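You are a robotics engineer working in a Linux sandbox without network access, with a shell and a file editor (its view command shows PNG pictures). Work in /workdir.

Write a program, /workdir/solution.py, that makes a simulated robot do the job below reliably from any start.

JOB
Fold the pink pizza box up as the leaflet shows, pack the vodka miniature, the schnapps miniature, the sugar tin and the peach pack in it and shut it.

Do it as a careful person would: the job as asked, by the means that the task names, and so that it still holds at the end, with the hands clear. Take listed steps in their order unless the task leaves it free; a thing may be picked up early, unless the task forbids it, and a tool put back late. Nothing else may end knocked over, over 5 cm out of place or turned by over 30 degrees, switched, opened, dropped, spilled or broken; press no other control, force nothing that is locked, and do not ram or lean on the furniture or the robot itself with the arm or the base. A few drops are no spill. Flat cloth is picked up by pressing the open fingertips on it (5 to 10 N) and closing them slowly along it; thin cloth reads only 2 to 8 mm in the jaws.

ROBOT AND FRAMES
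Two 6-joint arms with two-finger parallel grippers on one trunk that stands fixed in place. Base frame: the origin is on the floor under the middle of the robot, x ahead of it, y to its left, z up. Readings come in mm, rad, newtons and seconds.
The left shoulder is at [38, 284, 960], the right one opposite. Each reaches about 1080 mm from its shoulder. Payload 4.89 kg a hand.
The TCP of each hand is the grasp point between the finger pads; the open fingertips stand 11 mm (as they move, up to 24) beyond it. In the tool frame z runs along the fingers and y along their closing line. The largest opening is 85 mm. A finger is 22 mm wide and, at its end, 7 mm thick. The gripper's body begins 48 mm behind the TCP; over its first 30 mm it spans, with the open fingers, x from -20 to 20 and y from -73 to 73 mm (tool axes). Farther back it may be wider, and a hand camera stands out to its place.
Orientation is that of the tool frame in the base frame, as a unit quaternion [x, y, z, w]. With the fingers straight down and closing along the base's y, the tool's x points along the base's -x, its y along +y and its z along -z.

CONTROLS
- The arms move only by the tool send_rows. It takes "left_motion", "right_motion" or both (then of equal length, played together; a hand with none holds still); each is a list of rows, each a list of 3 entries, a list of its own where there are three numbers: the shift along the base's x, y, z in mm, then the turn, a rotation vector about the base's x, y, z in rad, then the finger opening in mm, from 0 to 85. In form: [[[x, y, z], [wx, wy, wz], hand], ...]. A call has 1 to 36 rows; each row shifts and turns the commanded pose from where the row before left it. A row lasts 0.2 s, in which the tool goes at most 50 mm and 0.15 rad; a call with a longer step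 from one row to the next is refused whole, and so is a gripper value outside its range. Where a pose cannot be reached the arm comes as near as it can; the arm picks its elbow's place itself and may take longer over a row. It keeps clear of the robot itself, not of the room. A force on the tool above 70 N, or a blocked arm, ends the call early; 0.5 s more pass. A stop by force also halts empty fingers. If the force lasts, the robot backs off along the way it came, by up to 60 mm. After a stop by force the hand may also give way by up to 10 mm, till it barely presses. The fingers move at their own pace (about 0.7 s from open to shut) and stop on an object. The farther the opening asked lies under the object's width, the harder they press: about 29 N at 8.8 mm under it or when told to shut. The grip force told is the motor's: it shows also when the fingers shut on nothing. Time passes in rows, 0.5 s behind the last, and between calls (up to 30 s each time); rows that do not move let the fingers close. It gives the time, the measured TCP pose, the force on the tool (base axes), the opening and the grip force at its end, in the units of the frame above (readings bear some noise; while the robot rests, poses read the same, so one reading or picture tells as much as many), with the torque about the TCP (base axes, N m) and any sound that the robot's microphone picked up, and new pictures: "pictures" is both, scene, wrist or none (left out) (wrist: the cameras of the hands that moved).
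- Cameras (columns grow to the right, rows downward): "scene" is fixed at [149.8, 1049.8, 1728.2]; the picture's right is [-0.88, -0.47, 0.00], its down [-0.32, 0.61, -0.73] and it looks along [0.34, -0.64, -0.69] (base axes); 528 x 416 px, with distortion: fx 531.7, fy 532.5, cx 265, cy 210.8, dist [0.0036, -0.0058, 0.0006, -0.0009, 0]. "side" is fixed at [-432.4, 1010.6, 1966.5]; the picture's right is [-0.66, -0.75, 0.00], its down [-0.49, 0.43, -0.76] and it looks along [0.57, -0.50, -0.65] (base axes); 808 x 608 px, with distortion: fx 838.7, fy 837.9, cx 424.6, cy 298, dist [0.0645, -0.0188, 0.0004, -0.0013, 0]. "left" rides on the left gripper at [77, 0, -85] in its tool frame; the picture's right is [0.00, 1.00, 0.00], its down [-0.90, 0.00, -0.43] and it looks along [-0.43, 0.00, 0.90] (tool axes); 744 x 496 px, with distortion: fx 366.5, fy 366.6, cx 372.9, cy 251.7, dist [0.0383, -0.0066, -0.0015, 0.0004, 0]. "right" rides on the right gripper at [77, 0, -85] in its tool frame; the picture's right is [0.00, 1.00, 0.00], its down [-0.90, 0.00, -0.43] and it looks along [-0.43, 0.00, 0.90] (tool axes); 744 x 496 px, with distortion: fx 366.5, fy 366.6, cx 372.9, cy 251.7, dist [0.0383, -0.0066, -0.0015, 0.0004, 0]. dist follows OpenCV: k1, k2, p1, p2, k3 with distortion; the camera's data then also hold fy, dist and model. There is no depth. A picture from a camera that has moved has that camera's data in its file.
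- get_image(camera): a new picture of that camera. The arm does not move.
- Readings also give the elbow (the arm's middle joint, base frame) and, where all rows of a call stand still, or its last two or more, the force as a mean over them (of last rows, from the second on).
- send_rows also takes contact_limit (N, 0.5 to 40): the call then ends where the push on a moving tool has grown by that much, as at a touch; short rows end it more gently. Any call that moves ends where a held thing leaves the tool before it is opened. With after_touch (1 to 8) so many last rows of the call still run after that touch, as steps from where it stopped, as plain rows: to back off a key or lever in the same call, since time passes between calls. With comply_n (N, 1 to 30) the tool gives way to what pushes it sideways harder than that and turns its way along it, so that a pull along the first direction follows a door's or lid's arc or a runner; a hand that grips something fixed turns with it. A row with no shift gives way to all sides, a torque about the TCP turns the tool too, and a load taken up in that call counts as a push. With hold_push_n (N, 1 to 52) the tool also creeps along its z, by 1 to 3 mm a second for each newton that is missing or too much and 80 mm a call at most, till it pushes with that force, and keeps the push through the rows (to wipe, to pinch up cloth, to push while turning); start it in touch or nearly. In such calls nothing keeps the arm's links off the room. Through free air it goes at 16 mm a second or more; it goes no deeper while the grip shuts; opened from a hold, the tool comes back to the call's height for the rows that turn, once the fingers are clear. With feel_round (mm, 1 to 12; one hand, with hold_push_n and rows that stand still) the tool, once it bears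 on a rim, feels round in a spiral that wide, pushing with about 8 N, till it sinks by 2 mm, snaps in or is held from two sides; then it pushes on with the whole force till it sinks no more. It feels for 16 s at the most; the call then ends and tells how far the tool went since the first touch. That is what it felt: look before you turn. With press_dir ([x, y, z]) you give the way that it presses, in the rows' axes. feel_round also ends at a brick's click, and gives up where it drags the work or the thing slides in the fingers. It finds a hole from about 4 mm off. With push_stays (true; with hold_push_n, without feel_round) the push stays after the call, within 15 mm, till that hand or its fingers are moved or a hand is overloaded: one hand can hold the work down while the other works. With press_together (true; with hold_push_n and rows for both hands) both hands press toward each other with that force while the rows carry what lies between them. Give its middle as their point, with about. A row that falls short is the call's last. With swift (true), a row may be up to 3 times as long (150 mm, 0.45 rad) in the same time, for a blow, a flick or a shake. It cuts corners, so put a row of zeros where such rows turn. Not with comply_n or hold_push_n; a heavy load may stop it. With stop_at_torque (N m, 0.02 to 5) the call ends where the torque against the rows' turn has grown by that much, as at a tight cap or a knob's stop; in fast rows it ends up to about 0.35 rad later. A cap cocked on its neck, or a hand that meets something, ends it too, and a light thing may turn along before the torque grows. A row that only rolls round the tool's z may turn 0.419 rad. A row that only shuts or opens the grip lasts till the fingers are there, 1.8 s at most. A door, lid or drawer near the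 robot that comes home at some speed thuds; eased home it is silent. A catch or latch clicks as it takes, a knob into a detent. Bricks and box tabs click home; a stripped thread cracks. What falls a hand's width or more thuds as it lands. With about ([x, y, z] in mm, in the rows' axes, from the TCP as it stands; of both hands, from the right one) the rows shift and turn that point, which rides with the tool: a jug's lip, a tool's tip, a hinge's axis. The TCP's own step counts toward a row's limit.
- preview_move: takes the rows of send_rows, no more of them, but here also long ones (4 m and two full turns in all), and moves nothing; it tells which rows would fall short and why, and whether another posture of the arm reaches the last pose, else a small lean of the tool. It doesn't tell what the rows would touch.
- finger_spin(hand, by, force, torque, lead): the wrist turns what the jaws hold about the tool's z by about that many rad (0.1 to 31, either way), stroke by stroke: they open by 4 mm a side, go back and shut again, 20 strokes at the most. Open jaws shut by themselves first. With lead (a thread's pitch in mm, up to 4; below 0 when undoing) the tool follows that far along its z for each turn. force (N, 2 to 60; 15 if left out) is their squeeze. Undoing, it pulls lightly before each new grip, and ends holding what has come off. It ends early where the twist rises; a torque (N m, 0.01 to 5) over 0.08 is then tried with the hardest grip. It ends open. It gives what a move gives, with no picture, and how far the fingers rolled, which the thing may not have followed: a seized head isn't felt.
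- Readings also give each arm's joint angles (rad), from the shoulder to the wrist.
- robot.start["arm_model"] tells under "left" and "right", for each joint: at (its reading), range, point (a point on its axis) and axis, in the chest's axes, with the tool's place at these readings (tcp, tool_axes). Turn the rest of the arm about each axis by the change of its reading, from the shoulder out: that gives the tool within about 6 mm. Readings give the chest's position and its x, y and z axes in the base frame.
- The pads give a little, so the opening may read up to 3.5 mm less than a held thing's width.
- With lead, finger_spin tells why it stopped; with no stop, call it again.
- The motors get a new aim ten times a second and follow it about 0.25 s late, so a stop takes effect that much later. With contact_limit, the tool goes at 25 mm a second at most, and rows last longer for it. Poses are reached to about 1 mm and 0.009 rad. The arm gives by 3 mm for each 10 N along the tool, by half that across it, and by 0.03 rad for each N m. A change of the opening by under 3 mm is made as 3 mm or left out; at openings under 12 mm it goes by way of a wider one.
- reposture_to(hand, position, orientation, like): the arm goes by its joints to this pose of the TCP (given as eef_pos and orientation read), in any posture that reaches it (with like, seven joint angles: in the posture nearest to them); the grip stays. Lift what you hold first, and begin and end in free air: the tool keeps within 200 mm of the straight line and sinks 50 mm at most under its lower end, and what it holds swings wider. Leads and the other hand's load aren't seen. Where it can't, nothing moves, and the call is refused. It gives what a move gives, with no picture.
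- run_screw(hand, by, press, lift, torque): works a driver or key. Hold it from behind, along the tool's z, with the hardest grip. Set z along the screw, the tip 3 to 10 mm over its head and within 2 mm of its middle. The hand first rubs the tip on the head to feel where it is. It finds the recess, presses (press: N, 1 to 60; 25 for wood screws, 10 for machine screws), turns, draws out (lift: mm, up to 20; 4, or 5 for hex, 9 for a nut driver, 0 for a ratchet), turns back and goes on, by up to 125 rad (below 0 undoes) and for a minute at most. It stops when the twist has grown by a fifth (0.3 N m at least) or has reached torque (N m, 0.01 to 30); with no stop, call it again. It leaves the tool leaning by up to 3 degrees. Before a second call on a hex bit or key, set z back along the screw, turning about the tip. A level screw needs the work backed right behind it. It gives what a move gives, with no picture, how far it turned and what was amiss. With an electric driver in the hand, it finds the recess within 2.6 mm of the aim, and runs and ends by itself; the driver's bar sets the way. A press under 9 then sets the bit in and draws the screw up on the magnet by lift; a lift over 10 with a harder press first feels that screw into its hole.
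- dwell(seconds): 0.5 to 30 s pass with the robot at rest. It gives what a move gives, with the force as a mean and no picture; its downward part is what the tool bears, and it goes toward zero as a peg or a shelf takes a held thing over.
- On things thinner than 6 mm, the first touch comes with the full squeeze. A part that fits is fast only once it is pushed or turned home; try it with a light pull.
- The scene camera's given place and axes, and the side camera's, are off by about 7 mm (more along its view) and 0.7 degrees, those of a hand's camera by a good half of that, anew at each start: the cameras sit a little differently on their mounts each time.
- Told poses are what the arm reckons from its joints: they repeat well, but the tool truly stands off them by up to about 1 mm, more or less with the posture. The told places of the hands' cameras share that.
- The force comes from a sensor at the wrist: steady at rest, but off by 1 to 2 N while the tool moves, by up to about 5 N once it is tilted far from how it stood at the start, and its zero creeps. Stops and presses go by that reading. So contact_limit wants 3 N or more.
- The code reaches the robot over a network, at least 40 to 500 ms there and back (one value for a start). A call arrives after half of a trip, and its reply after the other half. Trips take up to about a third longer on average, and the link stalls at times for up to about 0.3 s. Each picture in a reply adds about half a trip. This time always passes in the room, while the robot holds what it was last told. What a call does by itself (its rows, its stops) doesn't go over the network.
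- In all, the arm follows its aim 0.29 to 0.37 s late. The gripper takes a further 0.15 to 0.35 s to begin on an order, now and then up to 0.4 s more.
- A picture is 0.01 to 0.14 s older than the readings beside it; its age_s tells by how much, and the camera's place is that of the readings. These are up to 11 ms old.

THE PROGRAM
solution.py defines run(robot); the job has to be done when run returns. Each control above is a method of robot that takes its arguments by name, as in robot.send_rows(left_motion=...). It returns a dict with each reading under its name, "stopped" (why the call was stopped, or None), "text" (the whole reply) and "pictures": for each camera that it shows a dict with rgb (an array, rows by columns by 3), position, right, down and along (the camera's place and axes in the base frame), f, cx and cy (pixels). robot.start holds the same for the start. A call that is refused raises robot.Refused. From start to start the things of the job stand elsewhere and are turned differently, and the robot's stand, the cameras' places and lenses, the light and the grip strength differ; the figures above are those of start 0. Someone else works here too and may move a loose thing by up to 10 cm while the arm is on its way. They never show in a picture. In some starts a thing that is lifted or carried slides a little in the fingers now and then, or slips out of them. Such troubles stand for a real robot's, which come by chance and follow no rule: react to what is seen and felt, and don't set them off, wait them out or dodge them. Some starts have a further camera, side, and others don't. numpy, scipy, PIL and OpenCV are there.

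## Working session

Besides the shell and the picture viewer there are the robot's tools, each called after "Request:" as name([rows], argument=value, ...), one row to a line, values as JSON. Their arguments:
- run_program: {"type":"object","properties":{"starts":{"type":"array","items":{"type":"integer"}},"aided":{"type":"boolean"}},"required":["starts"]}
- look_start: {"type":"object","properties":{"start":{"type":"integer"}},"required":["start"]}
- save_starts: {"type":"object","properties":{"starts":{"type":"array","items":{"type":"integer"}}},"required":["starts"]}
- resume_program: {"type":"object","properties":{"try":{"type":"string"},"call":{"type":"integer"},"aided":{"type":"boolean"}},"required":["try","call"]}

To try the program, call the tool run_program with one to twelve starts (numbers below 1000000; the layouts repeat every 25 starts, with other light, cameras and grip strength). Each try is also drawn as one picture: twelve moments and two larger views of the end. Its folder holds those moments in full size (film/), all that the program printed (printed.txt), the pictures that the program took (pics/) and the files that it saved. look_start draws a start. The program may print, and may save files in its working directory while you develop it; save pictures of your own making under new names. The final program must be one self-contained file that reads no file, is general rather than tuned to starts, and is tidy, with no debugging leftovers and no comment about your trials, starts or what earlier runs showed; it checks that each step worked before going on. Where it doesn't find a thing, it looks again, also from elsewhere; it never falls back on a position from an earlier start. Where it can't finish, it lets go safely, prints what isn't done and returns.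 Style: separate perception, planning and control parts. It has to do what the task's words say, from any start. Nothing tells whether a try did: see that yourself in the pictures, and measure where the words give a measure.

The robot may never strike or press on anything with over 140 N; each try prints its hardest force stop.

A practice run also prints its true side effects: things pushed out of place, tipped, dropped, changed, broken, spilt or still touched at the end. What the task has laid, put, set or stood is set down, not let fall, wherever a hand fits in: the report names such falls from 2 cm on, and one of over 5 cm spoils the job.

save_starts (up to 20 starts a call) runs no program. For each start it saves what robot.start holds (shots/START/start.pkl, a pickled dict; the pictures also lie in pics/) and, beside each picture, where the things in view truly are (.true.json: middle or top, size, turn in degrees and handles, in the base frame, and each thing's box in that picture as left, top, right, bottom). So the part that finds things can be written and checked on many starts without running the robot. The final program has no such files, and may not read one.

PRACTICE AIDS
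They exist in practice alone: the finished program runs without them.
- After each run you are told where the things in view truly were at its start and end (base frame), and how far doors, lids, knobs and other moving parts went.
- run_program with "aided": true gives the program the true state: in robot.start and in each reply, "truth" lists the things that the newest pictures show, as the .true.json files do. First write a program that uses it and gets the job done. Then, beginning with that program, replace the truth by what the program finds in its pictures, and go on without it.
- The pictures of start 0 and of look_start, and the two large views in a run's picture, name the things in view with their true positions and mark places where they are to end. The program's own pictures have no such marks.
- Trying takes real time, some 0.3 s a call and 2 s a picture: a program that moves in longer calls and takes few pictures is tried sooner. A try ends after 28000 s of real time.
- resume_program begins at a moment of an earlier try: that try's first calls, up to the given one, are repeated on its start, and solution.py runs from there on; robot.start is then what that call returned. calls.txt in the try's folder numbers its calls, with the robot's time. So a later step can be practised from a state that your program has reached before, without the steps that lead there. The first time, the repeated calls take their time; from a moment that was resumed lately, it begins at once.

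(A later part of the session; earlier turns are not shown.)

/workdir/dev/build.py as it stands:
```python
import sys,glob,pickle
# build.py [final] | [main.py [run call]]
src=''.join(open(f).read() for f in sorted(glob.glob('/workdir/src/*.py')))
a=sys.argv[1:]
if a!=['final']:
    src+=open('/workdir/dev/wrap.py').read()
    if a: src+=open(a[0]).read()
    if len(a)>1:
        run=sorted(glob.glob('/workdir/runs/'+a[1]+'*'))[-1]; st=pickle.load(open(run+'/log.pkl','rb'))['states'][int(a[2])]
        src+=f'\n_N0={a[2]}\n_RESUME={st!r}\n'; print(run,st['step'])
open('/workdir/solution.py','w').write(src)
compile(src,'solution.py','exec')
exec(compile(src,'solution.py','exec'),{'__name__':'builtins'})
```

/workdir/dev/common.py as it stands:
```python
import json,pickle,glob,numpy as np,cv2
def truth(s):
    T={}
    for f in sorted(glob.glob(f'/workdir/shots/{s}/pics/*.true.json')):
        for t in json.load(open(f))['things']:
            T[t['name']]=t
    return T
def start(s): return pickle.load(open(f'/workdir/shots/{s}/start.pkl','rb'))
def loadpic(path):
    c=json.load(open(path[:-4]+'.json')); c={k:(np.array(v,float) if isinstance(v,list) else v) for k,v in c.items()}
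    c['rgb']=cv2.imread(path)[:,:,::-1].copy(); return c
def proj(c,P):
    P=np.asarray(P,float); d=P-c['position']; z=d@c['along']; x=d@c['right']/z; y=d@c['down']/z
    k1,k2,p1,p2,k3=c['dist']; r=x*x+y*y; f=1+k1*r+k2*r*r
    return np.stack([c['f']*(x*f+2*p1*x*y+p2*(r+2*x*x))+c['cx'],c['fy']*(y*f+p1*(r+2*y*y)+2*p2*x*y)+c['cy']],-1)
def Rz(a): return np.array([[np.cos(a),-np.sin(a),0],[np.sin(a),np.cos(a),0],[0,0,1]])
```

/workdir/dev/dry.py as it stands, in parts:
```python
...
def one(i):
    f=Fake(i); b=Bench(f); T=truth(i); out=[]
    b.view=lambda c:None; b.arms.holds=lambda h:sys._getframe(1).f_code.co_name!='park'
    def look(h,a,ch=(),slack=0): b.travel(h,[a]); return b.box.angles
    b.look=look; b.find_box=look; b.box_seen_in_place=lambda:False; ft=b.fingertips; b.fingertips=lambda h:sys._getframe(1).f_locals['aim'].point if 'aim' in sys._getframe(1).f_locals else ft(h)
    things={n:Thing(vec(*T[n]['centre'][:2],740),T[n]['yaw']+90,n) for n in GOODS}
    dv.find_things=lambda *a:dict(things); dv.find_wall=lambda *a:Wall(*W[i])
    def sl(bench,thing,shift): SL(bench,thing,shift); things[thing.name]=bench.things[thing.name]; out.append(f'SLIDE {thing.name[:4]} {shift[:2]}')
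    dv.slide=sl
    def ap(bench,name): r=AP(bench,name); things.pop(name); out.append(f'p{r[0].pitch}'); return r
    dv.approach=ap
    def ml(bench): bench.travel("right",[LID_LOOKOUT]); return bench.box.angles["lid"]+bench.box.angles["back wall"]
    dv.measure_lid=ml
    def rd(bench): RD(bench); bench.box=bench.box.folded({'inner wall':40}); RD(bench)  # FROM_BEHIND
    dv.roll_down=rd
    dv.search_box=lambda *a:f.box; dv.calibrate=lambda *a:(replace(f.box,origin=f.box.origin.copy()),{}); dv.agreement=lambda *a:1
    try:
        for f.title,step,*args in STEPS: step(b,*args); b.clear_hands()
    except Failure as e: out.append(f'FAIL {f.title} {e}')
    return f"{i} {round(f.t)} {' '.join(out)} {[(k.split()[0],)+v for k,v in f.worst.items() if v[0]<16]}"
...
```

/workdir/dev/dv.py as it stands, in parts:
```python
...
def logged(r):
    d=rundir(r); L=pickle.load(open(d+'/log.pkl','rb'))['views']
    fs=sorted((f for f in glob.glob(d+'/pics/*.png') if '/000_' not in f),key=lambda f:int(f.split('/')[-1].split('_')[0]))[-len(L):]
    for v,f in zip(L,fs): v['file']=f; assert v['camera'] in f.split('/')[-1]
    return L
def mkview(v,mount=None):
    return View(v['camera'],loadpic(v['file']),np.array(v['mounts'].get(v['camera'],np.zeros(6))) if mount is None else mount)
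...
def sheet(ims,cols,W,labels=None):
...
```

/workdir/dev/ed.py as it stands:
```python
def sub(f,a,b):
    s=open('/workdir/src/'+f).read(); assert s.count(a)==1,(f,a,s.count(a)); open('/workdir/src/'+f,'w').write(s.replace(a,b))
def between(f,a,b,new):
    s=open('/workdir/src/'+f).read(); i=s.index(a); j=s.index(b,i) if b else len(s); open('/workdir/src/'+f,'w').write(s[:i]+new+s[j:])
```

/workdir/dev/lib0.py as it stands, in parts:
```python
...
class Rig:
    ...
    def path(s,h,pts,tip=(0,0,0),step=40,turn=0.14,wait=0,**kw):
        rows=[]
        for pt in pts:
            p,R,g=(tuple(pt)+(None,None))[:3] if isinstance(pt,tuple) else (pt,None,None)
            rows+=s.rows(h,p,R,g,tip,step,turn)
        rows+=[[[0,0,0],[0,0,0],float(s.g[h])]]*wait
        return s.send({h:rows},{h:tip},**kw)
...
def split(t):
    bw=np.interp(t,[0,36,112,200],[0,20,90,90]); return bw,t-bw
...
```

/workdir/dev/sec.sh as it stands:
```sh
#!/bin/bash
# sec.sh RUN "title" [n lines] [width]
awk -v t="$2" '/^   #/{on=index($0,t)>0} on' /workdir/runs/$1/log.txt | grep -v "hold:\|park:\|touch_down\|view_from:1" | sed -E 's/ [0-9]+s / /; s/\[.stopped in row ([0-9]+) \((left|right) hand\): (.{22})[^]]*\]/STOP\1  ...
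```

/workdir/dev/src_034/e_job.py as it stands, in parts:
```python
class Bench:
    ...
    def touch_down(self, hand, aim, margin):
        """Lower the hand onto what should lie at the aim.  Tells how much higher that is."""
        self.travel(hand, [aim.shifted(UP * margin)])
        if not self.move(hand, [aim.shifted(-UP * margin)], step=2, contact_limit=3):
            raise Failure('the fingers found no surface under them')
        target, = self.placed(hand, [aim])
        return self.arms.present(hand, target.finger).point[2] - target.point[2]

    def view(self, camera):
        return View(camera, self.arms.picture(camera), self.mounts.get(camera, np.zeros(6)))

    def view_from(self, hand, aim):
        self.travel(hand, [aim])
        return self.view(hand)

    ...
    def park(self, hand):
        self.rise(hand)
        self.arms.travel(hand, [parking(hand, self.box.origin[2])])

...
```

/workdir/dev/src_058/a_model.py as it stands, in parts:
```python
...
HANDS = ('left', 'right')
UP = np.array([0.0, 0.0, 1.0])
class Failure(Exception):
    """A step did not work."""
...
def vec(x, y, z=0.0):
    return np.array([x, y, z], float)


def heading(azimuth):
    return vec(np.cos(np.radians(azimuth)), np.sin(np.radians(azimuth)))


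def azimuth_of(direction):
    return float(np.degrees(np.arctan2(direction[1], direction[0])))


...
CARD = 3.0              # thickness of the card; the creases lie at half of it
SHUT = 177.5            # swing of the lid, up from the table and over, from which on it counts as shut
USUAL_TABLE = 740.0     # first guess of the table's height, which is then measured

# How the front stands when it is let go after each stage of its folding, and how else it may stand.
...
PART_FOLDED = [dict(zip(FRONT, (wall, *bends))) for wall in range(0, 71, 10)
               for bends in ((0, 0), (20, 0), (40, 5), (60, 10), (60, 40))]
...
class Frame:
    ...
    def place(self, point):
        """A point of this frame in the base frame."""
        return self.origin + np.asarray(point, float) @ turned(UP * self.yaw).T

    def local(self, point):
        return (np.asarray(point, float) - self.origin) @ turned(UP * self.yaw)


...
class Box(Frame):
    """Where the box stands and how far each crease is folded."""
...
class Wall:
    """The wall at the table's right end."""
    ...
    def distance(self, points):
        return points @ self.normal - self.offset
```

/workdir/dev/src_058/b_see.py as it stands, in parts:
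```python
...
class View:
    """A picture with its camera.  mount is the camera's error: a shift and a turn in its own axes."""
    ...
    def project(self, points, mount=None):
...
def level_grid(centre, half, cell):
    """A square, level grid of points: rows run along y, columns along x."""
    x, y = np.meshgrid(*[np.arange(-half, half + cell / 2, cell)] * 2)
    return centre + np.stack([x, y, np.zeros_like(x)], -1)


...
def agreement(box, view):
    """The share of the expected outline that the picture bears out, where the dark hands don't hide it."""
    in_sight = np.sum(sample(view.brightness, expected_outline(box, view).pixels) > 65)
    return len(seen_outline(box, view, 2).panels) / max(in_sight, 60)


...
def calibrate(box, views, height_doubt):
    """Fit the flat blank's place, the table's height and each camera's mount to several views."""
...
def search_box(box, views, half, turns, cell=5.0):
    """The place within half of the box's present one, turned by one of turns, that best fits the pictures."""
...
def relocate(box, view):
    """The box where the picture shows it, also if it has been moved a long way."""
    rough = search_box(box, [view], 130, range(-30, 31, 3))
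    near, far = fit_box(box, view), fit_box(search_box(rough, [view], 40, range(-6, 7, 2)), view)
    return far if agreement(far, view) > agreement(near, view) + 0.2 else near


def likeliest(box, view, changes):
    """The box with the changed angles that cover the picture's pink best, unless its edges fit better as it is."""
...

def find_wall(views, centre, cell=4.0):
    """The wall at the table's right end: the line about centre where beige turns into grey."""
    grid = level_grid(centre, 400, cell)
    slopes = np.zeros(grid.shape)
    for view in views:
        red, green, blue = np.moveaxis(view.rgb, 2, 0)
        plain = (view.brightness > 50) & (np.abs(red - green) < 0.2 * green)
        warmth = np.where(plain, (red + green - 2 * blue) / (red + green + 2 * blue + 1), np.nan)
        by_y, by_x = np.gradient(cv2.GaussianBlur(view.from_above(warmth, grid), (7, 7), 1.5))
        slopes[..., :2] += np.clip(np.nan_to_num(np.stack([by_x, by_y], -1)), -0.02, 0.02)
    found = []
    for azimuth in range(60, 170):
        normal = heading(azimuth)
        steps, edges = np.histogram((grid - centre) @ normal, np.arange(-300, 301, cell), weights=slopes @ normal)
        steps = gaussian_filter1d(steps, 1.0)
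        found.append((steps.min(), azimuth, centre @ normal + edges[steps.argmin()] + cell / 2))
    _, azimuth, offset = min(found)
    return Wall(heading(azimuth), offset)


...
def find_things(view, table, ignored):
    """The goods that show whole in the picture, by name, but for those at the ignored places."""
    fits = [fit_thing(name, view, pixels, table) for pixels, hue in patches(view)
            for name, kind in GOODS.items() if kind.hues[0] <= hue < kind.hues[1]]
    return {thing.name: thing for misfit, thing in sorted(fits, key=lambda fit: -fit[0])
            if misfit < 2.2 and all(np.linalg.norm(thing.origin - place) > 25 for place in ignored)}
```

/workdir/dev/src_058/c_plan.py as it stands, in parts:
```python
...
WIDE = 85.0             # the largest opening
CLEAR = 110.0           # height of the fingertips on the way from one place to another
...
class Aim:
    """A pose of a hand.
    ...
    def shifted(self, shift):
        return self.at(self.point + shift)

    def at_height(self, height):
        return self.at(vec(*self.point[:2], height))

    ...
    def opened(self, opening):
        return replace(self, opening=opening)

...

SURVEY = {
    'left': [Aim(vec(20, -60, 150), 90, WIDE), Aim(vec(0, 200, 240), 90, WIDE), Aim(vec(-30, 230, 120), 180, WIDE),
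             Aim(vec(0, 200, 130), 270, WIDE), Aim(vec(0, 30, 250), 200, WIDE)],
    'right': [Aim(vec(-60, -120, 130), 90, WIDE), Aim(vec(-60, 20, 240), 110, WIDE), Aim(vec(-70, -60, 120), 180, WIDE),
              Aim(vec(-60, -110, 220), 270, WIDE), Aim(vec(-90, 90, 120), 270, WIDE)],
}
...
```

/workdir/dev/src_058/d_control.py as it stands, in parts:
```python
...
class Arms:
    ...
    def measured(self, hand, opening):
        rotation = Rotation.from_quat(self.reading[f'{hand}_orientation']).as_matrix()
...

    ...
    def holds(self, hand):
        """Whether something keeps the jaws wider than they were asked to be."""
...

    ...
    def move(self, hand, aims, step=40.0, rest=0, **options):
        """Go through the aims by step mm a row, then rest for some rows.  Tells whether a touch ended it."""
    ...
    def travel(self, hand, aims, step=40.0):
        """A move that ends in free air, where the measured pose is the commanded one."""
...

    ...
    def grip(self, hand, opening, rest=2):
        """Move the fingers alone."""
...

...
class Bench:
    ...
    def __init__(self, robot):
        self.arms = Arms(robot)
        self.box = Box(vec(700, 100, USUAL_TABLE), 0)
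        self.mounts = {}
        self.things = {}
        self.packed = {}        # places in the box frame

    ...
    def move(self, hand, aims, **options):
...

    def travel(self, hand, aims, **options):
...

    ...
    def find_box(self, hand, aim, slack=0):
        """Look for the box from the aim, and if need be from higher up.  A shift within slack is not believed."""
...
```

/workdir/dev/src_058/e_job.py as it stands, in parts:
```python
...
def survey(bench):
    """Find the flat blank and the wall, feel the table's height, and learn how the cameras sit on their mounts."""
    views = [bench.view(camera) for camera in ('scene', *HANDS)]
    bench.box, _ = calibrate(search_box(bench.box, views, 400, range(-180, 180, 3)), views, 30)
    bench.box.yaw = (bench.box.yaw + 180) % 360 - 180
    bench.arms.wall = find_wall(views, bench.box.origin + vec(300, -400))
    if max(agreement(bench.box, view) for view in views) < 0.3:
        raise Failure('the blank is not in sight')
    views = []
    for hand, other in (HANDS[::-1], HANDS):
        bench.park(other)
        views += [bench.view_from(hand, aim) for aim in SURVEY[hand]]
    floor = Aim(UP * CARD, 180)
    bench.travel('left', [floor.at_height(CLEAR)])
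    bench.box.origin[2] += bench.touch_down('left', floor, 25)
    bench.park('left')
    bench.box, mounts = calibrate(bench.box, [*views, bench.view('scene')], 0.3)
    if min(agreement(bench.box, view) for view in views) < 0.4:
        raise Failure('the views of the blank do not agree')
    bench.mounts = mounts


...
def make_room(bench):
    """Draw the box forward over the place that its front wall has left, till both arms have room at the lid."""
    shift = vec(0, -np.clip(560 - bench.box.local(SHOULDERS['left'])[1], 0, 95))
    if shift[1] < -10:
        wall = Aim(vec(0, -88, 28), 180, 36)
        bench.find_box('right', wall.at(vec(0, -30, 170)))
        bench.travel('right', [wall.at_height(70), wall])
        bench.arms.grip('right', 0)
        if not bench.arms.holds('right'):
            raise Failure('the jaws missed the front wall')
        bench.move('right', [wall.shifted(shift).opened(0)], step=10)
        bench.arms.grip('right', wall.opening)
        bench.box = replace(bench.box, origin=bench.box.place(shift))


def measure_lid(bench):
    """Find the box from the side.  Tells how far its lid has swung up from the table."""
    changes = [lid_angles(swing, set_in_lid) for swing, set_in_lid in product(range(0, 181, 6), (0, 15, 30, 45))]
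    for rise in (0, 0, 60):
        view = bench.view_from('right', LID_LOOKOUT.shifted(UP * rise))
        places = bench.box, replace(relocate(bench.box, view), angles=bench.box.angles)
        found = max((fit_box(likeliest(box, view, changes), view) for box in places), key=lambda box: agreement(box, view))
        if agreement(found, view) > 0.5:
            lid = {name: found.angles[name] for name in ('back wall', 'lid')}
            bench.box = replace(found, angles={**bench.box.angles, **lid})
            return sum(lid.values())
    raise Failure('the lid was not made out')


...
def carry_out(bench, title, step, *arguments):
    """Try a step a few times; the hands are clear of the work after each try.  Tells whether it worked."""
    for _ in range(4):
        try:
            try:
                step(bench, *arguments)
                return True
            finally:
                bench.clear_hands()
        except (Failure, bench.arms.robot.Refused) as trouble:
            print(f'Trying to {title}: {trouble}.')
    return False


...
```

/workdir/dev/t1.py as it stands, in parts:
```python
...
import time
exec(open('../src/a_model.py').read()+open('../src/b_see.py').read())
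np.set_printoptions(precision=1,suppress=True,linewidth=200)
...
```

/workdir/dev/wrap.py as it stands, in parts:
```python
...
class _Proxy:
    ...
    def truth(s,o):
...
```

```bash
cd /workdir && for s in 57 69 71 51; do echo "== $s"; bash dev/sec.sh 058_start$s "pack the sugar" | grep -v "PIC right err[^s]*$" | sed -E 's/ [0-9]+s / /; s/err[^]]*\][-+][0-9.]+//' | grep "suga\|pick_up\|stopped" | cut -c1-175 | head -16; done
```

```text
== 57
   # pack the sugar tin cpu 17
330 pick_up:2<pack:3 R[-232.7 -123.4 35.6] p10 g69.2 F[-0.5 -0.9 0. ] 
331 pick_up:3<pack:3 R[-231.7 -122.8 11. ] p10 g69.2 F[-0.5 -0.3 0.3] 
332 grip:3<pick_up:5 R[-231.1 -123.1 7.1] p10 g52.5/19 F[-0.4 -0.2 0.4] 
333 pick_up:9<pack:3 R[-232. -123.1 71.2] p10 g48.8 F[-0.2 -0.9 -0.3] STOP4 the held thing left th  suga[-231. -120. 10.]y152t0
334 pick_up:9<pack:3 R[-232. -123.1 71.1] p10 g48.8 F[-0.2 -0.6 -0.5] 
346 pick_up:2<pack:3 R[-235.3 -118.9 36.1] p10 g69.2 F[-0.4 -0.4 0.2]  suga[-258. -181. 10.]y150t0
347 pick_up:3<pack:3 R[-235.4 -119. 19.8] p10 g69.2 F[-0.7 -0.7 -0.6]  suga[-258. -183. 10.]y151t0
355 pick_up:2<pack:3 R[-259.1 -180. 35.5] p10 g69.2 F[-0.4 -0.1 0. ] 
356 pick_up:3<pack:3 R[-258.2 -181. 11.2] p10 g69.2 F[-0.5 -0.3 -0.1] 
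357 grip:3<pick_up:5 R[-257.8 -180.9 7.8] p10 g53.3/18 F[-0.6 -0.3 0.8] 
358 pick_up:9<pack:3 R[-259.4 -180.7 72. ] p10 g53.3/18 F[-0.5 -0.6 -0.8]  suga[-259. -181. 75.]y150t0
359 put_down:6<pack:4 R[49.8 45.3 72. ] p10 g53.3/18 F[-0.5 -0.5 -0.6]  suga[50. 45. 75.]y187t0
361 put_down:11<pack:4 R[50.4 44.8 10.4] p10 g53.3/18 F[-0.5 -0.9 1.6]  suga[51. 45. 13.]y187t0
362 put_down:16<pack:4 R[44.4 45. 11.6] p10 g53.3/18 F[-0.2 -0.2 -0.8]  suga[44. 44. 14.]y187t1
== 69
   # pack the sugar tin cpu 19
333 pick_up:2<pack:3 R[109.5 -223.3 39. ] p25 g69.1 F[-2.1 0.8 0.8]  suga[16. -229. 9.]y18t0
334 pick_up:3<pack:3 R[109.4 -223.8 13.7] p25 g69.1 F[-2. 1. 1.1] 
335 grip:3<pick_up:5 R[111.4 -223.8 9.5] p25 g48.4 F[-2. 1.2 1.1] 
345 pick_up:2<pack:3 R[17.8 -231.6 35.9] p10 g69.1 F[-2.3 0.4 -0.4] 
346 pick_up:3<pack:3 R[18.7 -231.5 10.7] p10 g69.1 F[-1.7 0.5 0.6] 
347 grip:3<pick_up:5 R[19.2 -232.1 7.1] p10 g52.7/16 F[-1.7 0.5 0.5] 
348 pick_up:9<pack:3 R[19.5 -231. 71.9] p10 g52.7/16 F[-2.9 1.3 -1.5]  suga[17. -228. 74.]y18t0
349 put_down:6<pack:4 R[49.9 44.9 74.5] p12 g52.7/16 F[-2.3 0.4 -0.3]  suga[47. 45. 76.]y75t2
353 put_down:10<pack:4 R[49.6 44.9 71.5] p12 g52.7/16 F[-1.9 -0.1 -0.2]  suga[46. 46. 73.]y75t2
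354 put_down:11<pack:4 R[49.6 45.4 10.6] p11 g52.7/16 F[-1.9 -0.6 1. ]  suga[46. 46. 12.]y75t1
355 put_down:16<pack:4 R[44.9 44.6 11.2] p10 g52.7/16 F[-1.5 0.2 -0.7]  suga[42. 45. 13.]y74t1
== 71
   # pack the sugar tin cpu 17
330 pick_up:2<pack:3 R[-102.6 -271.5 35.4] p10 g69.1 F[0.5 -0.4 -0.1]  suga[-83. -338. 10.]y333t0
331 pick_up:3<pack:3 R[-102.7 -271.6 10.9] p10 g69.1 F[0.6 -0.8 0. ] 
332 grip:3<pick_up:5 R[-102. -271.8 6.2] p10 g48.5 F[0.6 -0.6 0.4] 
342 pick_up:2<pack:3 R[-79.8 -338.1 35. ] p5 g69.1 F[0.4 -0.5 -0.4] 
343 pick_up:3<pack:3 R[-80. -338.1 10.1] p5 g69.1 F[1. -0.1 0.3] 
344 grip:3<pick_up:5 R[-79.6 -338.1 6.3] p5 g53.3/18 F[0.8 0.1 0.1] 
345 pick_up:9<pack:3 R[-79.7 -338.5 70.9] p5 g53.3/18 F[0.1 0.1 -0.2]  suga[-80. -337. 75.]y333t0
346 put_down:6<pack:4 R[50.2 44.3 73.7] p7 g53.3/18 F[0.2 -0.7 -0.3]  suga[50. 45. 77.]y24t2
350 put_down:10<pack:4 R[50.1 45.5 71.2] p7 g53.3/18 F[0.3 -1.4 -0.4]  suga[49. 46. 75.]y24t3
351 put_down:11<pack:4 R[49.8 45.2 9.8] p6 g53.3/18 F[0.4 -0.5 0.6]  suga[49. 46. 13.]y24t1
352 put_down:16<pack:4 R[44.1 44.8 10.2] p5 g52.8/18 F[1.5 -0.9 -0.7]  suga[43. 45. 14.]y24t1
== 51
   # pack the sugar tin cpu 18
327 pick_up:2<pack:3 R[15.4 -212.5 35.1] p5 g69.2 F[0.9 0.6 -0.6]  suga[24. -274. 10.]y21t0
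328 pick_up:3<pack:3 R[15. -213.5 20.7] p5 g69.7 F[1.3 1.1 1.4] 
336 pick_up:2<pack:3 R[25.5 -275.7 35.4] p5 g69.2 F[0.4 0.5 -0.1] 
337 pick_up:3<pack:3 R[25.3 -275.9 9.6] p5 g69.2 F[1.1 0.5 -0.7] 
338 grip:3<pick_up:5 R[25.8 -275.9 6.1] p5 g52.8/18 F[0.9 0.7 -0.7] 
339 pick_up:9<pack:3 R[25. -276.2 70.7] p5 g52.8/18 F[0.7 1.1 -1. ]  suga[23. -275. 74.]y20t0
340 put_down:6<pack:4 R[48.9 44.6 70.9] p5 g52.8/18 F[1.1 0.1 -1.2]  suga[47. 46. 75.]y61t0
342 put_down:11<pack:4 R[50. 44.5 9.2] p5 g52.8/18 F[0.8 1.2 0. ]  suga[48. 45. 13.]y61t0
343 put_down:16<pack:4 R[44.1 45.3 9.9] p5 g52.8/19 F[0.7 0.6 -0.9]  suga[43. 46. 14.]y61t0
```

View /workdir/runs/058_start57/film.png

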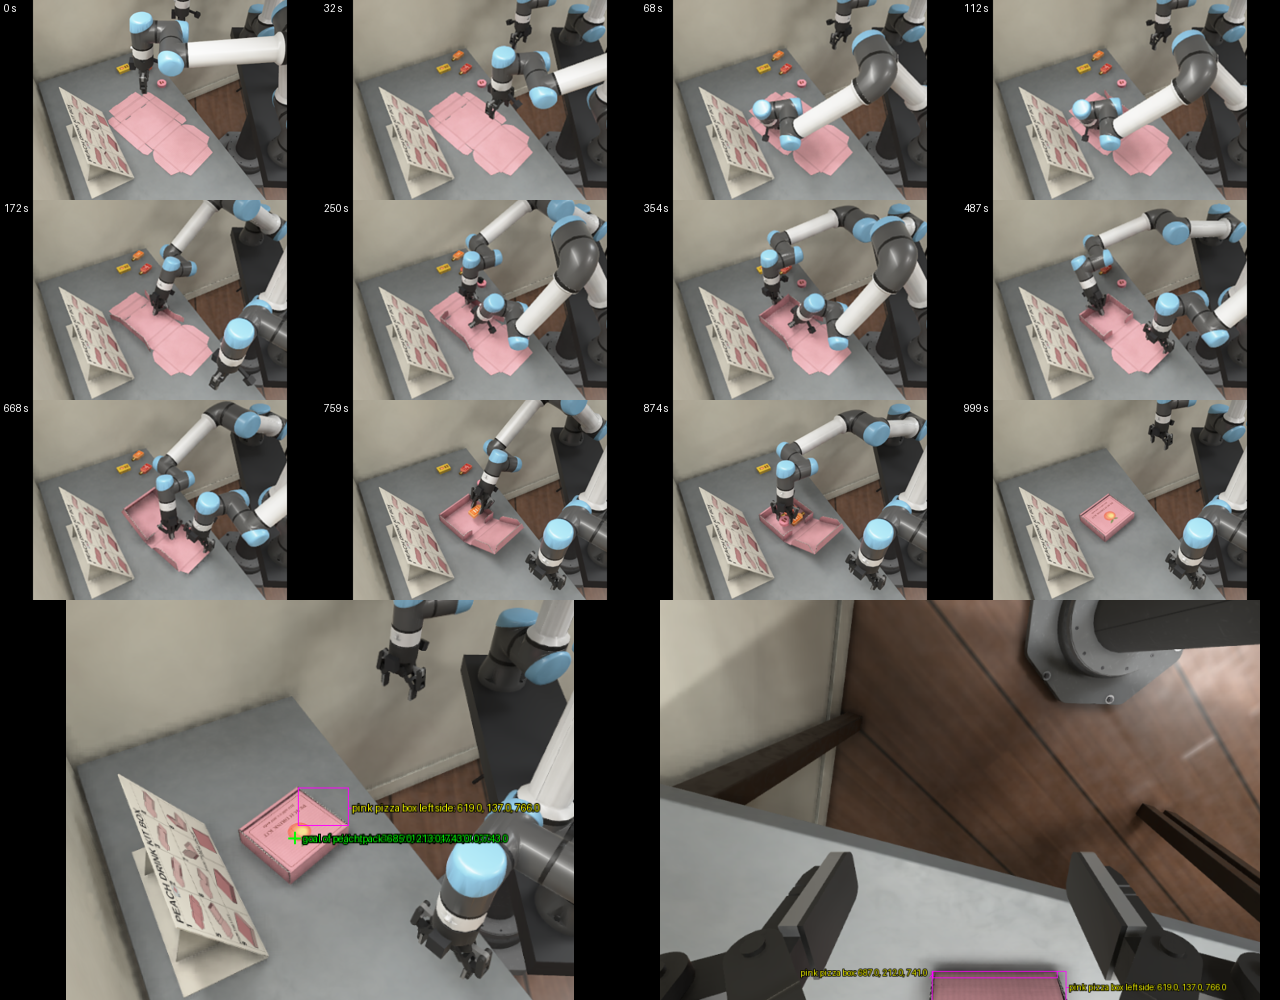

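```bash
cd /workdir && python3 - <<'EOF'
import sys; sys.path.insert(0,'dev')
from ed import *
sub('a_model.py',"USUAL_TABLE = 740.0     # first guess of the table's height, which is then measured\n",
    "WORK_AREA = vec(700, 100, 740)      # middle of the search for the blank, at a usual table's height\n")
sub('d_control.py',"Box(vec(700, 100, USUAL_TABLE), 0)","Box(WORK_AREA, 0)")
between('e_job.py',"    bench.box, _ = calibrate(search_box","    views = []\n",'''    bench.arms.wall = find_wall(views, WORK_AREA + vec(300, -330))
    blank, _ = calibrate(search_box(Box(WORK_AREA, 0), views, 400, range(-180, 180, 3)), views, 30)
    if max(agreement(blank, view) for view in views) < 0.3:
        raise Failure('the blank is not in sight')
    bench.box = blank
    bench.arms.wall = find_wall(views, blank.origin + vec(300, -400))
''')
between('e_job.py',"    if shift[1] < -10:\n","def measure_lid",'''    if shift[1] >= -10:
        return
    wall, lookout = Aim(vec(0, -88, 28), 180, 36), Aim(vec(0, -30, 170), 180, 36)
    bench.find_box('right', lookout)
    bench.travel('right', [wall.at_height(70), wall])
    bench.arms.grip('right', 0)
    if not bench.arms.holds('right'):
        raise Failure('the jaws missed the front wall')
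    bench.move('right', [wall.shifted(shift).opened(0)], step=10)
    bench.arms.grip('right', wall.opening)
    goal = bench.box.place(shift)
    bench.box = replace(bench.box, origin=goal)
    bench.travel('right', [wall.at_height(70)])
    bench.find_box('right', lookout)
    if np.linalg.norm(bench.box.origin - goal) > 25:
        raise Failure('the box did not come along')


''')
sub('e_job.py',"    for _ in range(4):\n        try:","    for _ in range(6):\n        try:")
EOF
sed -n 1,32p src/e_job.py; head -3 src/b_see.py; tail -3 src/a_model.py
```

```text
# ======================================================================================
# The job
# ======================================================================================

def survey(bench):
    """Find the flat blank and the wall, feel the table's height, and learn how the cameras sit on their mounts."""
    views = [bench.view(camera) for camera in ('scene', *HANDS)]
    bench.arms.wall = find_wall(views, WORK_AREA + vec(300, -330))
    blank, _ = calibrate(search_box(Box(WORK_AREA, 0), views, 400, range(-180, 180, 3)), views, 30)
    if max(agreement(blank, view) for view in views) < 0.3:
        raise Failure('the blank is not in sight')
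    bench.box = blank
    bench.arms.wall = find_wall(views, blank.origin + vec(300, -400))
    views = []
    for hand, other in (HANDS[::-1], HANDS):
        bench.park(other)
        views += [bench.view_from(hand, aim) for aim in SURVEY[hand]]
    floor = Aim(UP * CARD, 180)
    bench.travel('left', [floor.at_height(CLEAR)])
    bench.box.origin[2] += bench.touch_down('left', floor, 25)
    bench.park('left')
    bench.box, mounts = calibrate(bench.box, [*views, bench.view('scene')], 0.3)
    if min(agreement(bench.box, view) for view in views) < 0.4:
        raise Failure('the views of the blank do not agree')
    bench.mounts = mounts


def catch_edge(bench, hand, crease, first):
    """Drag a panel's free edge up from the table by friction: once to bend it, again to get under it."""
    bench.find_box(hand, crease.aim(0, -5).at_height(CLEAR))
# ======================================================================================
# Perception
# ======================================================================================

    def distance(self, points):
        return points @ self.normal - self.offset
```

```bash
cd /workdir/dev && ls ../shots | wc -l && cat > t_wall.py <<'EOF'
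from dv import *
import os
W=pickle.load(open('walls.pkl','rb'))
dirs={int(d.split('/')[-1]):d for d in glob.glob('/workdir/shots/*')}
dirs.update({int(d.split('start')[-1]):d for d in glob.glob('/workdir/runs/058*')+glob.glob('/workdir/runs/051*') if os.path.exists(d+'/pics/000_scene.png')})
def one(i):
    views=[View(c,loadpic(f'{dirs[i]}/pics/000_{c}.png')) for c in('scene',*HANDS)]
    t=truth(i%25)['pink pizza box']; o=vec(*t['centre'][:2],740)
    T=Wall(*W[i%25]); out=[]
    for c in (o+vec(300,-400),WORK_AREA+vec(300,-330)):
        w=find_wall(views,c); p=o-T.distance(o)*T.normal
        out.append((round(azimuth_of(w.normal)-azimuth_of(T.normal)),round(w.distance(p))))
    return i,out,round(T.distance(WORK_AREA+vec(300,-330)))
from multiprocessing import Pool
R=Pool(4).map(one,sorted(dirs))
print(len(R),'offsets',min(r[2] for r in R),max(r[2] for r in R))
for k in (0,1): print(k,np.abs([r[1][k] for r in R]).max(axis=0),[(r[0],r[1][k]) for r in R if abs(r[1][k][0])>3 or abs(r[1][k][1])>15])
EOF
python3 t_wall.py
```

```text
25
49 offsets -101 154
0 [ 3 67] [(27, (-1, 19)), (37, (-3, 17)), (41, (3, -33)), (48, (1, -67)), (61, (0, -28)), (63, (2, 18)), (66, (1, -63))]
1 [ 3 67] [(23, (0, -52)), (27, (-1, 18)), (41, (3, -36)), (48, (1, -67)), (61, (0, -28)), (63, (2, 18)), (66, (1, -65))]
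```

```bash
cd /workdir/dev && cat > t_wall2.py <<'EOF'
from dv import *
import os
W=pickle.load(open('walls.pkl','rb'))
runs=[d.split('/')[-1] for d in sorted(glob.glob('/workdir/runs/0[3-5]*')) if os.path.exists(d+'/log.txt') and 'find the blank' in open(d+'/log.txt').read(200) and d.split('/')[-1][:3]>='034']
def one(r):
  try:
    i=int(r.split('start')[1]); L=[v for v in logged(r) if v['tag'][-1].startswith('survey')][:14]
    views=[mkview(v) for v in L]
    t=truth(i%25)['pink pizza box']; o=vec(*t['centre'][:2],740)
    T=Wall(*W[i%25]); out=[]
    for vs in (views[:3],views):
        w=find_wall(vs,WORK_AREA+vec(300,-330)); p=o-T.distance(o)*T.normal
        out.append((round(azimuth_of(w.normal)-azimuth_of(T.normal)),round(w.distance(p))))
    return r,out,len(L)
  except Exception as e: return None
from multiprocessing import Pool
R=[r for r in Pool(4).map(one,runs) if r]
print(len(R))
for k in (0,1): print(k,np.abs([r[1][k] for r in R]).max(axis=0),[(r[0][-7:],r[1][k]) for r in R if abs(r[1][k][0])>3 or abs(r[1][k][1])>12])
L=[v for v in logged('058_start66') if v['tag'][-1].startswith('survey')]
ims=[]
for v in [L[k] for k in (0,2,3,4,8,13)]:
    w=mkview(v); im=np.clip(w.rgb[:,:,::-1],0,255).astype('u1').copy(); T=Wall(*W[16]); o=vec(700,200,740); p=o-T.distance(o)*T.normal
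    for d,c in((0,(0,255,0)),(65,(0,0,255))):
        for q in w.project(p+d*T.normal+np.outer(np.arange(-400,600,25),np.cross(T.normal,UP))): cv2.circle(im,tuple(int(x) for x in q),2,c,-1)
    ims.append(im)
sheet(ims,3,450)
EOF
python3 t_wall2.py
```

```text
46
0 [ 3 67] [('start27', (-1, 18)), ('start43', (2, 16)), ('start27', (-1, 18)), ('start37', (-3, 15)), ('start41', (3, -32)), ('start48', (1, -67)), ('start61', (0, -28)), ('start63', (2, 18)), ('start66', (1, -65))]
1 [ 2 71] [('start18', (1, 16)), ('start18', (1, 16)), ('start20', (2, 15)), ('start27', (-1, 18)), ('start29', (0, 23)), ('start33', (0, -22)), ('start34', (-2, 13)), ('start43', (2, 16)), ('start27', (-1, 18)), ('start37', (1, 39)), ('start41', (1, -41)), ('start47', (-2, -31)), ('start48', (1, -71)), ('start51', (1, 20)), ('start61', (0, -28)), ('start63', (2, 18)), ('start66', (1, -61)), ('start68', (2, -16))]
```

View /workdir/dev/m.png

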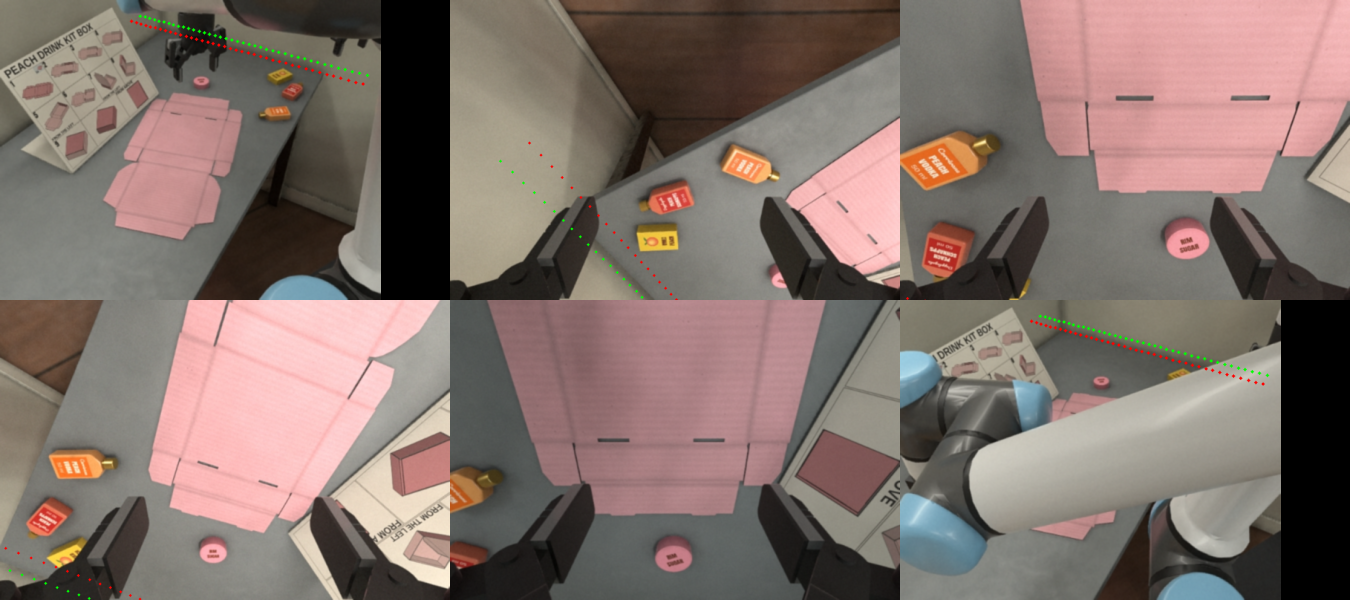

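```bash
cd /workdir/dev && cat > t_wall2.py <<'EOF'
from dv import *
import os
W=pickle.load(open('walls.pkl','rb'))
runs=[d.split('/')[-1] for d in sorted(glob.glob('/workdir/runs/0[3-5]*')) if os.path.exists(d+'/log.txt') and 'find the blank' in open(d+'/log.txt').read(200) and d.split('/')[-1][:3]>='034']
def one(r):
  try:
    i=int(r.split('start')[1]); A=logged(r); L=[v for v in A if v['tag'][-1].startswith('survey')][:14]; M=A[-1]['mounts']
    if not M: return None
    t=truth(i%25)['pink pizza box']; o=vec(*t['centre'][:2],740)
    T=Wall(*W[i%25]); out=[]
    raw=[mkview(v) for v in L]; cal=[mkview(v,np.array(M[v['camera']])) for v in L]
    al=[mkview(v) for v in L]; b=Box(np.array(A[14]['origin']),A[14]['yaw']); b2,M2=calibrate(b,al,0.3)
    for vs in (raw[:3],cal,al):
        w=find_wall(vs,WORK_AREA+vec(300,-330)); p=o-T.distance(o)*T.normal
        out.append((round(azimuth_of(w.normal)),round(w.distance(p))))
    return i%25,i,out,np.round(b.local(o)[:2],1),np.round(b2.local(o)[:2],1)
  except Exception as e: print(r,e)
from multiprocessing import Pool
R=sorted({r[1]:r for r in Pool(4).map(one,runs) if r}.values(),key=lambda r:r[:2])
for r in R: print(*r)
EOF
python3 t_wall2.py
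```

```text
0 25 [(119, 5), (120, 4), (121, 2)] [ 0.3 -1.1] [ 0.3 -1.1]
0 50 [(120, 4), (120, 4), (120, 4)] [-0.2  0.4] [-0.1  0.5]
1 1 [(119, 2), (120, 0), (120, 0)] [ 0.6 -0.7] [ 0.7 -0.5]
1 51 [(116, 2), (120, 4), (120, 8)] [-0.4 -0.1] [-0.4 -0. ]
2 27 [(119, 18), (120, -9), (120, -9)] [ 0.6 -0.1] [0.7 0. ]
3 28 [(120, 5), (120, -7), (120, -7)] [ 0.3 -0.8] [ 0.4 -0.6]
4 29 [(121, 1), (119, -1), (120, 0)] [1.1 0.6] [1.1 0.6]
4 54 [(120, -4), (120, 0), (120, 0)] [0.4 0.6] [0.5 0.7]
5 30 [(120, -3), (121, 2), (121, 2)] [0.4 0.1] [0.4 0.1]
5 55 [(121, 10), (120, 1), (120, 1)] [ 0.4 -0. ] [ 0.5 -0. ]
6 6 [(120, 3), (120, 3), (120, 3)] [-0.1 -1.6] [-0.  -1.5]
7 32 [(119, -1), (120, -12), (120, -12)] [-0.3 -0.6] [-0.3 -0.5]
7 57 [(120, -12), (121, -12), (121, -12)] [1.1 0.8] [1.1 0.8]
8 33 [(119, 9), (120, 6), (120, 6)] [ 0.2 -1.5] [ 0.2 -1.4]
9 34 [(119, 8), (120, -3), (120, -7)] [0.1 0.4] [0.2 0.5]
10 35 [(121, 4), (120, 2), (120, 2)] [0.2 0.3] [0.2 0.4]
10 60 [(121, 0), (120, -2), (120, -2)] [-0.5 -0.7] [-0.5 -0.6]
11 11 [(120, 0), (120, -28), (120, -28)] [-0.8 -1.8] [-0.8 -1.8]
11 61 [(120, -28), (120, -28), (120, -24)] [-0.3 -2. ] [-0.2 -2. ]
12 12 [(120, -3), (120, 1), (120, 1)] [ 0.8 -0.8] [ 0.9 -0.6]
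12 37 [(118, 15), (122, 3), (122, 3)] [-0.1 -0.9] [-0.  -0.9]
13 13 [(119, 1), (119, -3), (120, -3)] [ 0.  -0.6] [ 0.1 -0.6]
13 63 [(121, 18), (120, -3), (120, -3)] [-0.1  0.2] [-0.   0.2]
14 39 [(119, 0), (120, 0), (120, 0)] [0.  0.6] [0.1 0.6]
15 40 [(119, 6), (120, 3), (119, -2)] [1.2 0.8] [1.2 0.9]
16 66 [(121, -65), (120, -30), (120, -30)] [-0.2 -1. ] [-0.2 -0.9]
17 42 [(118, 2), (120, -7), (120, -7)] [0.4 0.5] [0.5 0.7]
18 18 [(118, 0), (120, 0), (120, 0)] [ 1.2 -0.2] [ 1.2 -0.2]
18 43 [(120, 16), (120, 4), (121, 4)] [-0.   0.2] [0.  0.2]
18 68 [(121, 0), (120, 4), (120, 0)] [0.3 0.3] [0.4 0.4]
19 69 [(121, 12), (120, 15), (121, 12)] [0.4 1.5] [0.5 1.6]
20 20 [(117, -1), (120, 0), (120, -4)] [ 0.6 -1.3] [ 0.6 -1.2]
21 71 [(121, -2), (119, 5), (120, 2)] [ 0.4 -1.3] [ 0.4 -1.4]
22 47 [(122, -6), (120, -7), (120, -7)] [ 0.4 -0.4] [ 0.4 -0.4]
23 48 [(121, -67), (120, -60), (120, -60)] [ 1.3 -0.8] [ 1.4 -0.8]
24 49 [(120, -2), (120, 2), (120, -2)] [-0.   0.7] [0.  0.8]
```

```bash
cd /workdir && python3 - <<'EOF'
import sys; sys.path.insert(0,'dev')
from ed import *
sub('a_model.py',"WORK_AREA = vec(700, 100, 740)      # middle of the search for the blank, at a usual table's height\n",
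    "\n# Where the searches for the blank and for the wall are centred; the table's height is then measured.\nWORK_AREA, WALL_AREA = vec(700, 100, 740), vec(1000, -230)\n")
between('b_see.py',"def find_wall(","    slopes = np.zeros(grid.shape)\n",'''def find_wall(views, table, cell=4.0):
    """The wall at the table's right end: the line on the table's level where beige turns into grey."""
    centre = WALL_AREA + UP * table
    grid = level_grid(centre, 400, cell)
''')
sub('c_plan.py',"SURVEY = {\n","OVERVIEWS = [Aim(WORK_AREA + vec(-50, 150, 330), 180, WIDE), Aim(WORK_AREA + vec(-100, 50, 280), 250, WIDE)]\nSURVEY = {\n")
between('e_job.py',"def survey(bench):","def catch_edge",'''def spot_blank(bench):
    """Find the wall and the flat blank roughly, from where the hands are or else from elsewhere.  Tells the views."""
    for aim in (None, *OVERVIEWS):
        if aim:
            bench.park('right')
            bench.arms.travel('left', [aim])
        views = [bench.view(camera) for camera in ('scene', *HANDS)]
        bench.arms.wall = find_wall(views, WORK_AREA[2])
        blank, _ = calibrate(search_box(Box(WORK_AREA, 0), views, 400, range(-180, 180, 3)), views, 30)
        if max(agreement(blank, view) for view in views) > 0.3:
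            bench.box = blank
            return views
    raise Failure('the blank is not in sight')


def survey(bench):
    """Measure the blank's place, the table's height and the wall, and learn how the cameras sit on their mounts."""
    first_views, close_views = spot_blank(bench), []
    for hand, other in (HANDS[::-1], HANDS):
        bench.park(other)
        close_views += [bench.view_from(hand, aim) for aim in SURVEY[hand]]
    floor = Aim(UP * CARD, 180)
    bench.travel('left', [floor.at_height(CLEAR)])
    bench.box.origin[2] += bench.touch_down('left', floor, 25)
    bench.park('left')
    views = [*first_views, *close_views, bench.view('scene')]
    bench.box, mounts = calibrate(bench.box, views, 0.3)
    if min(agreement(bench.box, view) for view in close_views) < 0.4:
        raise Failure('the views of the blank do not agree')
    bench.mounts = mounts
    bench.arms.wall = find_wall(views, bench.table)


''')
s=open('src/b_see.py').read()
if not s.startswith('\n'): open('src/b_see.py','w').write('\n\n'+s)
EOF
tail -c 120 src/a_model.py | cat -A | tail -4
cd dev && cat > t_survey.py <<'EOF'
from dv import *
import os,types
W=pickle.load(open('walls.pkl','rb'))
runs=[d.split('/')[-1] for d in sorted(glob.glob('/workdir/runs/0[3-5]*')) if os.path.exists(d+'/log.txt') and 'find the blank' in open(d+'/log.txt').read(200) and d.split('/')[-1][:3]>='034']
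def one(r):
    i=int(r.split('start')[1]); L=iter([v for v in logged(r) if v['tag'][-1].startswith('survey')][:14])
    t=truth(i%25)['pink pizza box']; o=vec(*t['centre'][:2],740); N=types.SimpleNamespace; no=lambda *a:None; z=[]
    b=N(arms=N(travel=no),park=no,travel=no,view=lambda c:mkview(next(L)),view_from=lambda *a:mkview(next(L)),table=740.)
    b.touch_down=lambda *a:(z.append((b.box.local(o).round(),b.arms.wall)),740-b.box.origin[2])[1]
    survey(b); w=b.arms.wall; p=o-w.distance(o)*w.normal
    return i%25,i,z[0][0],round(z[0][1].distance(p)),np.round(b.box.local(o)[:2],1),round(azimuth_of(w.normal)),round(w.distance(o)),heading(120)@p
from multiprocessing import Pool
R=sorted({r[1]:r for r in Pool(4).map(one,runs)}.values(),key=lambda r:r[:2])
print(len(R),'rough box err max',np.abs([r[2] for r in R]).max(axis=0),'rough wall',min(r[3] for r in R),max(r[3] for r in R),'box err max',np.abs([r[4] for r in R]).max(axis=0))
print({k:[(r[5],r[6]) for r in R if r[0]==k] for k in range(25)})
pickle.dump({k:(heading(120),np.mean([r[7] for r in R if r[0]==k])) for k in range(25)},open('walls.pkl','wb'))
EOF
cp walls.pkl walls_old.pkl; python3 t_survey.py
```

```text
    offset: float$
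$
    def distance(self, points):$
        return points @ self.normal - self.offset$
39 rough box err max [ 7.  6. 11.] rough wall -35 28 box err max [1.4 2. ]
{0: [(121, 589), (120, 592)], 1: [(120, 549), (120, 553)], 2: [(120, 513)], 3: [(120, 506)], 4: [(120, 498), (120, 502)], 5: [(121, 562), (120, 562)], 6: [(120, 590)], 7: [(120, 550), (121, 551)], 8: [(120, 600)], 9: [(120, 593)], 10: [(120, 476), (120, 472)], 11: [(120, 502), (120, 506)], 12: [(120, 580), (122, 582)], 13: [(120, 594), (120, 594)], 14: [(120, 475)], 15: [(119, 568)], 16: [(120, 540), (120, 536)], 17: [(120, 498)], 18: [(120, 491), (120, 491), (121, 495)], 19: [(120, 573), (121, 578)], 20: [(120, 522)], 21: [(121, 586), (120, 585)], 22: [(120, 540)], 23: [(120, 507)], 24: [(120, 592)]}
```

```bash
cd /workdir/dev && python3 - <<'EOF'
s=open('dry.py').read()
s=s.replace("dv.agreement=lambda *a:1","AG=iter([0]*6); dv.agreement=lambda *a:next(AG,1)")
s=s.replace("dv.find_wall=lambda *a:Wall(*W[i])","dv.find_wall=lambda v,t:Wall(W[i][0],W[i][1]+(float(__import__('os').environ.get('E',0)) if len(v)==3 else 0))")
open('dry.py','w').write(s)
EOF
E=-45 python3 dry.py 2>&1 | cut -c1-230; echo; E=45 python3 dry.py | grep "FAIL\|find the"
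cat > t_blank.py <<'EOF'
from dv import *
import warnings; warnings.simplefilter('error')
v=logged('058_start50')[30]; b=Box(np.array(v['origin']),v['yaw'],v['angles'])
for name,f in dict(black=lambda r:r*0,white=lambda r:r*0+255,pink=lambda r:r*0+np.uint8([220,150,170]),noise=lambda r:np.random.randint(0,255,r.shape).astype('u1'),same=lambda r:r).items():
  for box in (b,replace(b,origin=b.origin+vec(3000,0))):
    p=loadpic(v['file']); p['rgb']=f(np.asarray(p['rgb'])); w=View('left',p)
    print(name,round(agreement(relocate(box,w),w),2),len(likeliest(box,w,PART_FOLDED).angles),list(find_things(w,740,[])),round(find_wall([w],740).offset),calibrate(box,[w],30)[0].origin)
EOF
python3 t_blank.py 2>&1 | tail -12
```

```text
0 885 p0 p0 p10 p0 [('arm', 11, 'fold the left wing>park:9 rcam-w2')]
1 924 p10 p0 p5 SLIDE peac [-37.6  13.7] p25 [('arm', 15, 'fold the left wing>park:9 rcam-w2')]
2 922 p25 p0 p20 p0 []
3 907 p0 p10 p20 p5 []
4 928 p0 p0 SLIDE suga [-37.6  13.7] p30 p25 []
5 895 p0 p0 p15 p20 []
6 903 p0 p0 p15 p15 [('arm', 11, 'fold the left wing>park:9 rcam-w2')]
7 917 SLIDE vodk [-6.9 39.4] p25 p0 p10 p10 [('arm', 14, 'fold the left wing>park:9 rcam-w2')]
8 911 p0 p0 p5 p5 [('arm', 11, 'fold the left wing>park:9 rcam-w2')]
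9 905 p0 p10 p5 p30 []
10 900 p20 p5 p0 p5 []
11 916 p0 p10 p0 p5 [('arm', 10, 'fold the left wing>park:9 rcam-w2'), ('arm', 10, 'shut the lid>shut_lid:12 lcam-knuck')]
12 907 p5 p0 p20 p20 []
13 938 SLIDE vodk [-37.6  13.7] p25 p5 p10 SLIDE peac [-131.6   47.9] p20 []
14 905 p0 p5 p5 p30 [('arm', 8, 'shut the lid>shut_lid:13 lcam-knuck')]
15 905 p0 p0 p15 SLIDE peac [-37.6  13.7] p30 [('arm', 12, 'fold the left wing>park:9 rcam-w2')]
16 895 p0 p0 p15 p10 []
17 889 p0 p5 p15 p5 []
18 963 p0 p5 SLIDE suga [-20.  -34.6] p25 SLIDE peac [-103.4   37.6] p10 [('arm', 11, 'shut the lid>shut_lid:13 lcam-knuck')]
19 910 p0 p0 p25 p10 []
20 927 p0 p5 SLIDE suga [-37.6  13.7] p25 p20 [('arm', 8, 'shut the lid>shut_lid:12 lcam-knuck')]
21 898 p0 p0 p10 p25 []
22 904 p0 p15 p25 p15 []
23 901 p0 p5 p25 p20 [('arm', 12, 'shut the lid>shut_lid:12 lcam-knuck')]
24 901 p0 p5 p20 p0 [('arm', 7, 'fold the left wing>park:9 rcam-w2')]

    c=json.load(open(path[:-4]+'.json')); c={k:(np.array(v,float) if isinstance(v,list) else v) for k,v in c.items()}
ResourceWarning: unclosed file <_io.TextIOWrapper name='/workdir/runs/058_start50/pics/182_right.json' mode='r' encoding='UTF-8'>
black 0.0 9 [] 3 [626.7 184.4 739.8]
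black 0.0 9 [] 3 [3626.7  184.4  739.8]
white 0.0 9 [] 3 [626.7 184.4 739.8]
white 0.0 9 [] 3 [3626.7  184.4  739.8]
pink 0.0 9 [] 3 [626.7 184.4 739.8]
pink 0.0 9 [] 3 [3626.7  184.4  739.8]
noise 0.05 9 [] 3 [632.5 190.1 741.5]
noise 0.0 9 [] 3 [3626.7  184.4  739.8]
same 0.69 9 [] -752 [621.6 186.7 736.5]
same 0.0 9 [] -752 [3626.7  184.4  739.8]
```

```bash
cd /workdir && python3 dev/build.py final && cp -r src dev/src_059 && wc -l solution.py && (python3 -m pyflakes solution.py 2>&1 | head); python3 - <<'EOF'
import ast,re
s=open('/workdir/solution.py').read(); t=ast.parse(s)
names={n.name for n in ast.walk(t) if isinstance(n,(ast.FunctionDef,ast.ClassDef))}|{n.id for n in ast.walk(t) if isinstance(n,ast.Name) and isinstance(n.ctx,ast.Store)}|{(a.asname or a.name) for n in ast.walk(t) if isinstance(n,(ast.Import,ast.ImportFrom)) for a in n.names}
print('used once:',[n for n in names if len(re.findall(r'\b'+n+r'\b',s))<2]); print('longest line',max(map(len,s.splitlines())))
print(re.findall(r'open\(|pickle|truth|TODO|debug',s))
EOF
```

```text
1483 solution.py
python3.13: No module named pyflakes
used once: []
longest line 128
[]
```

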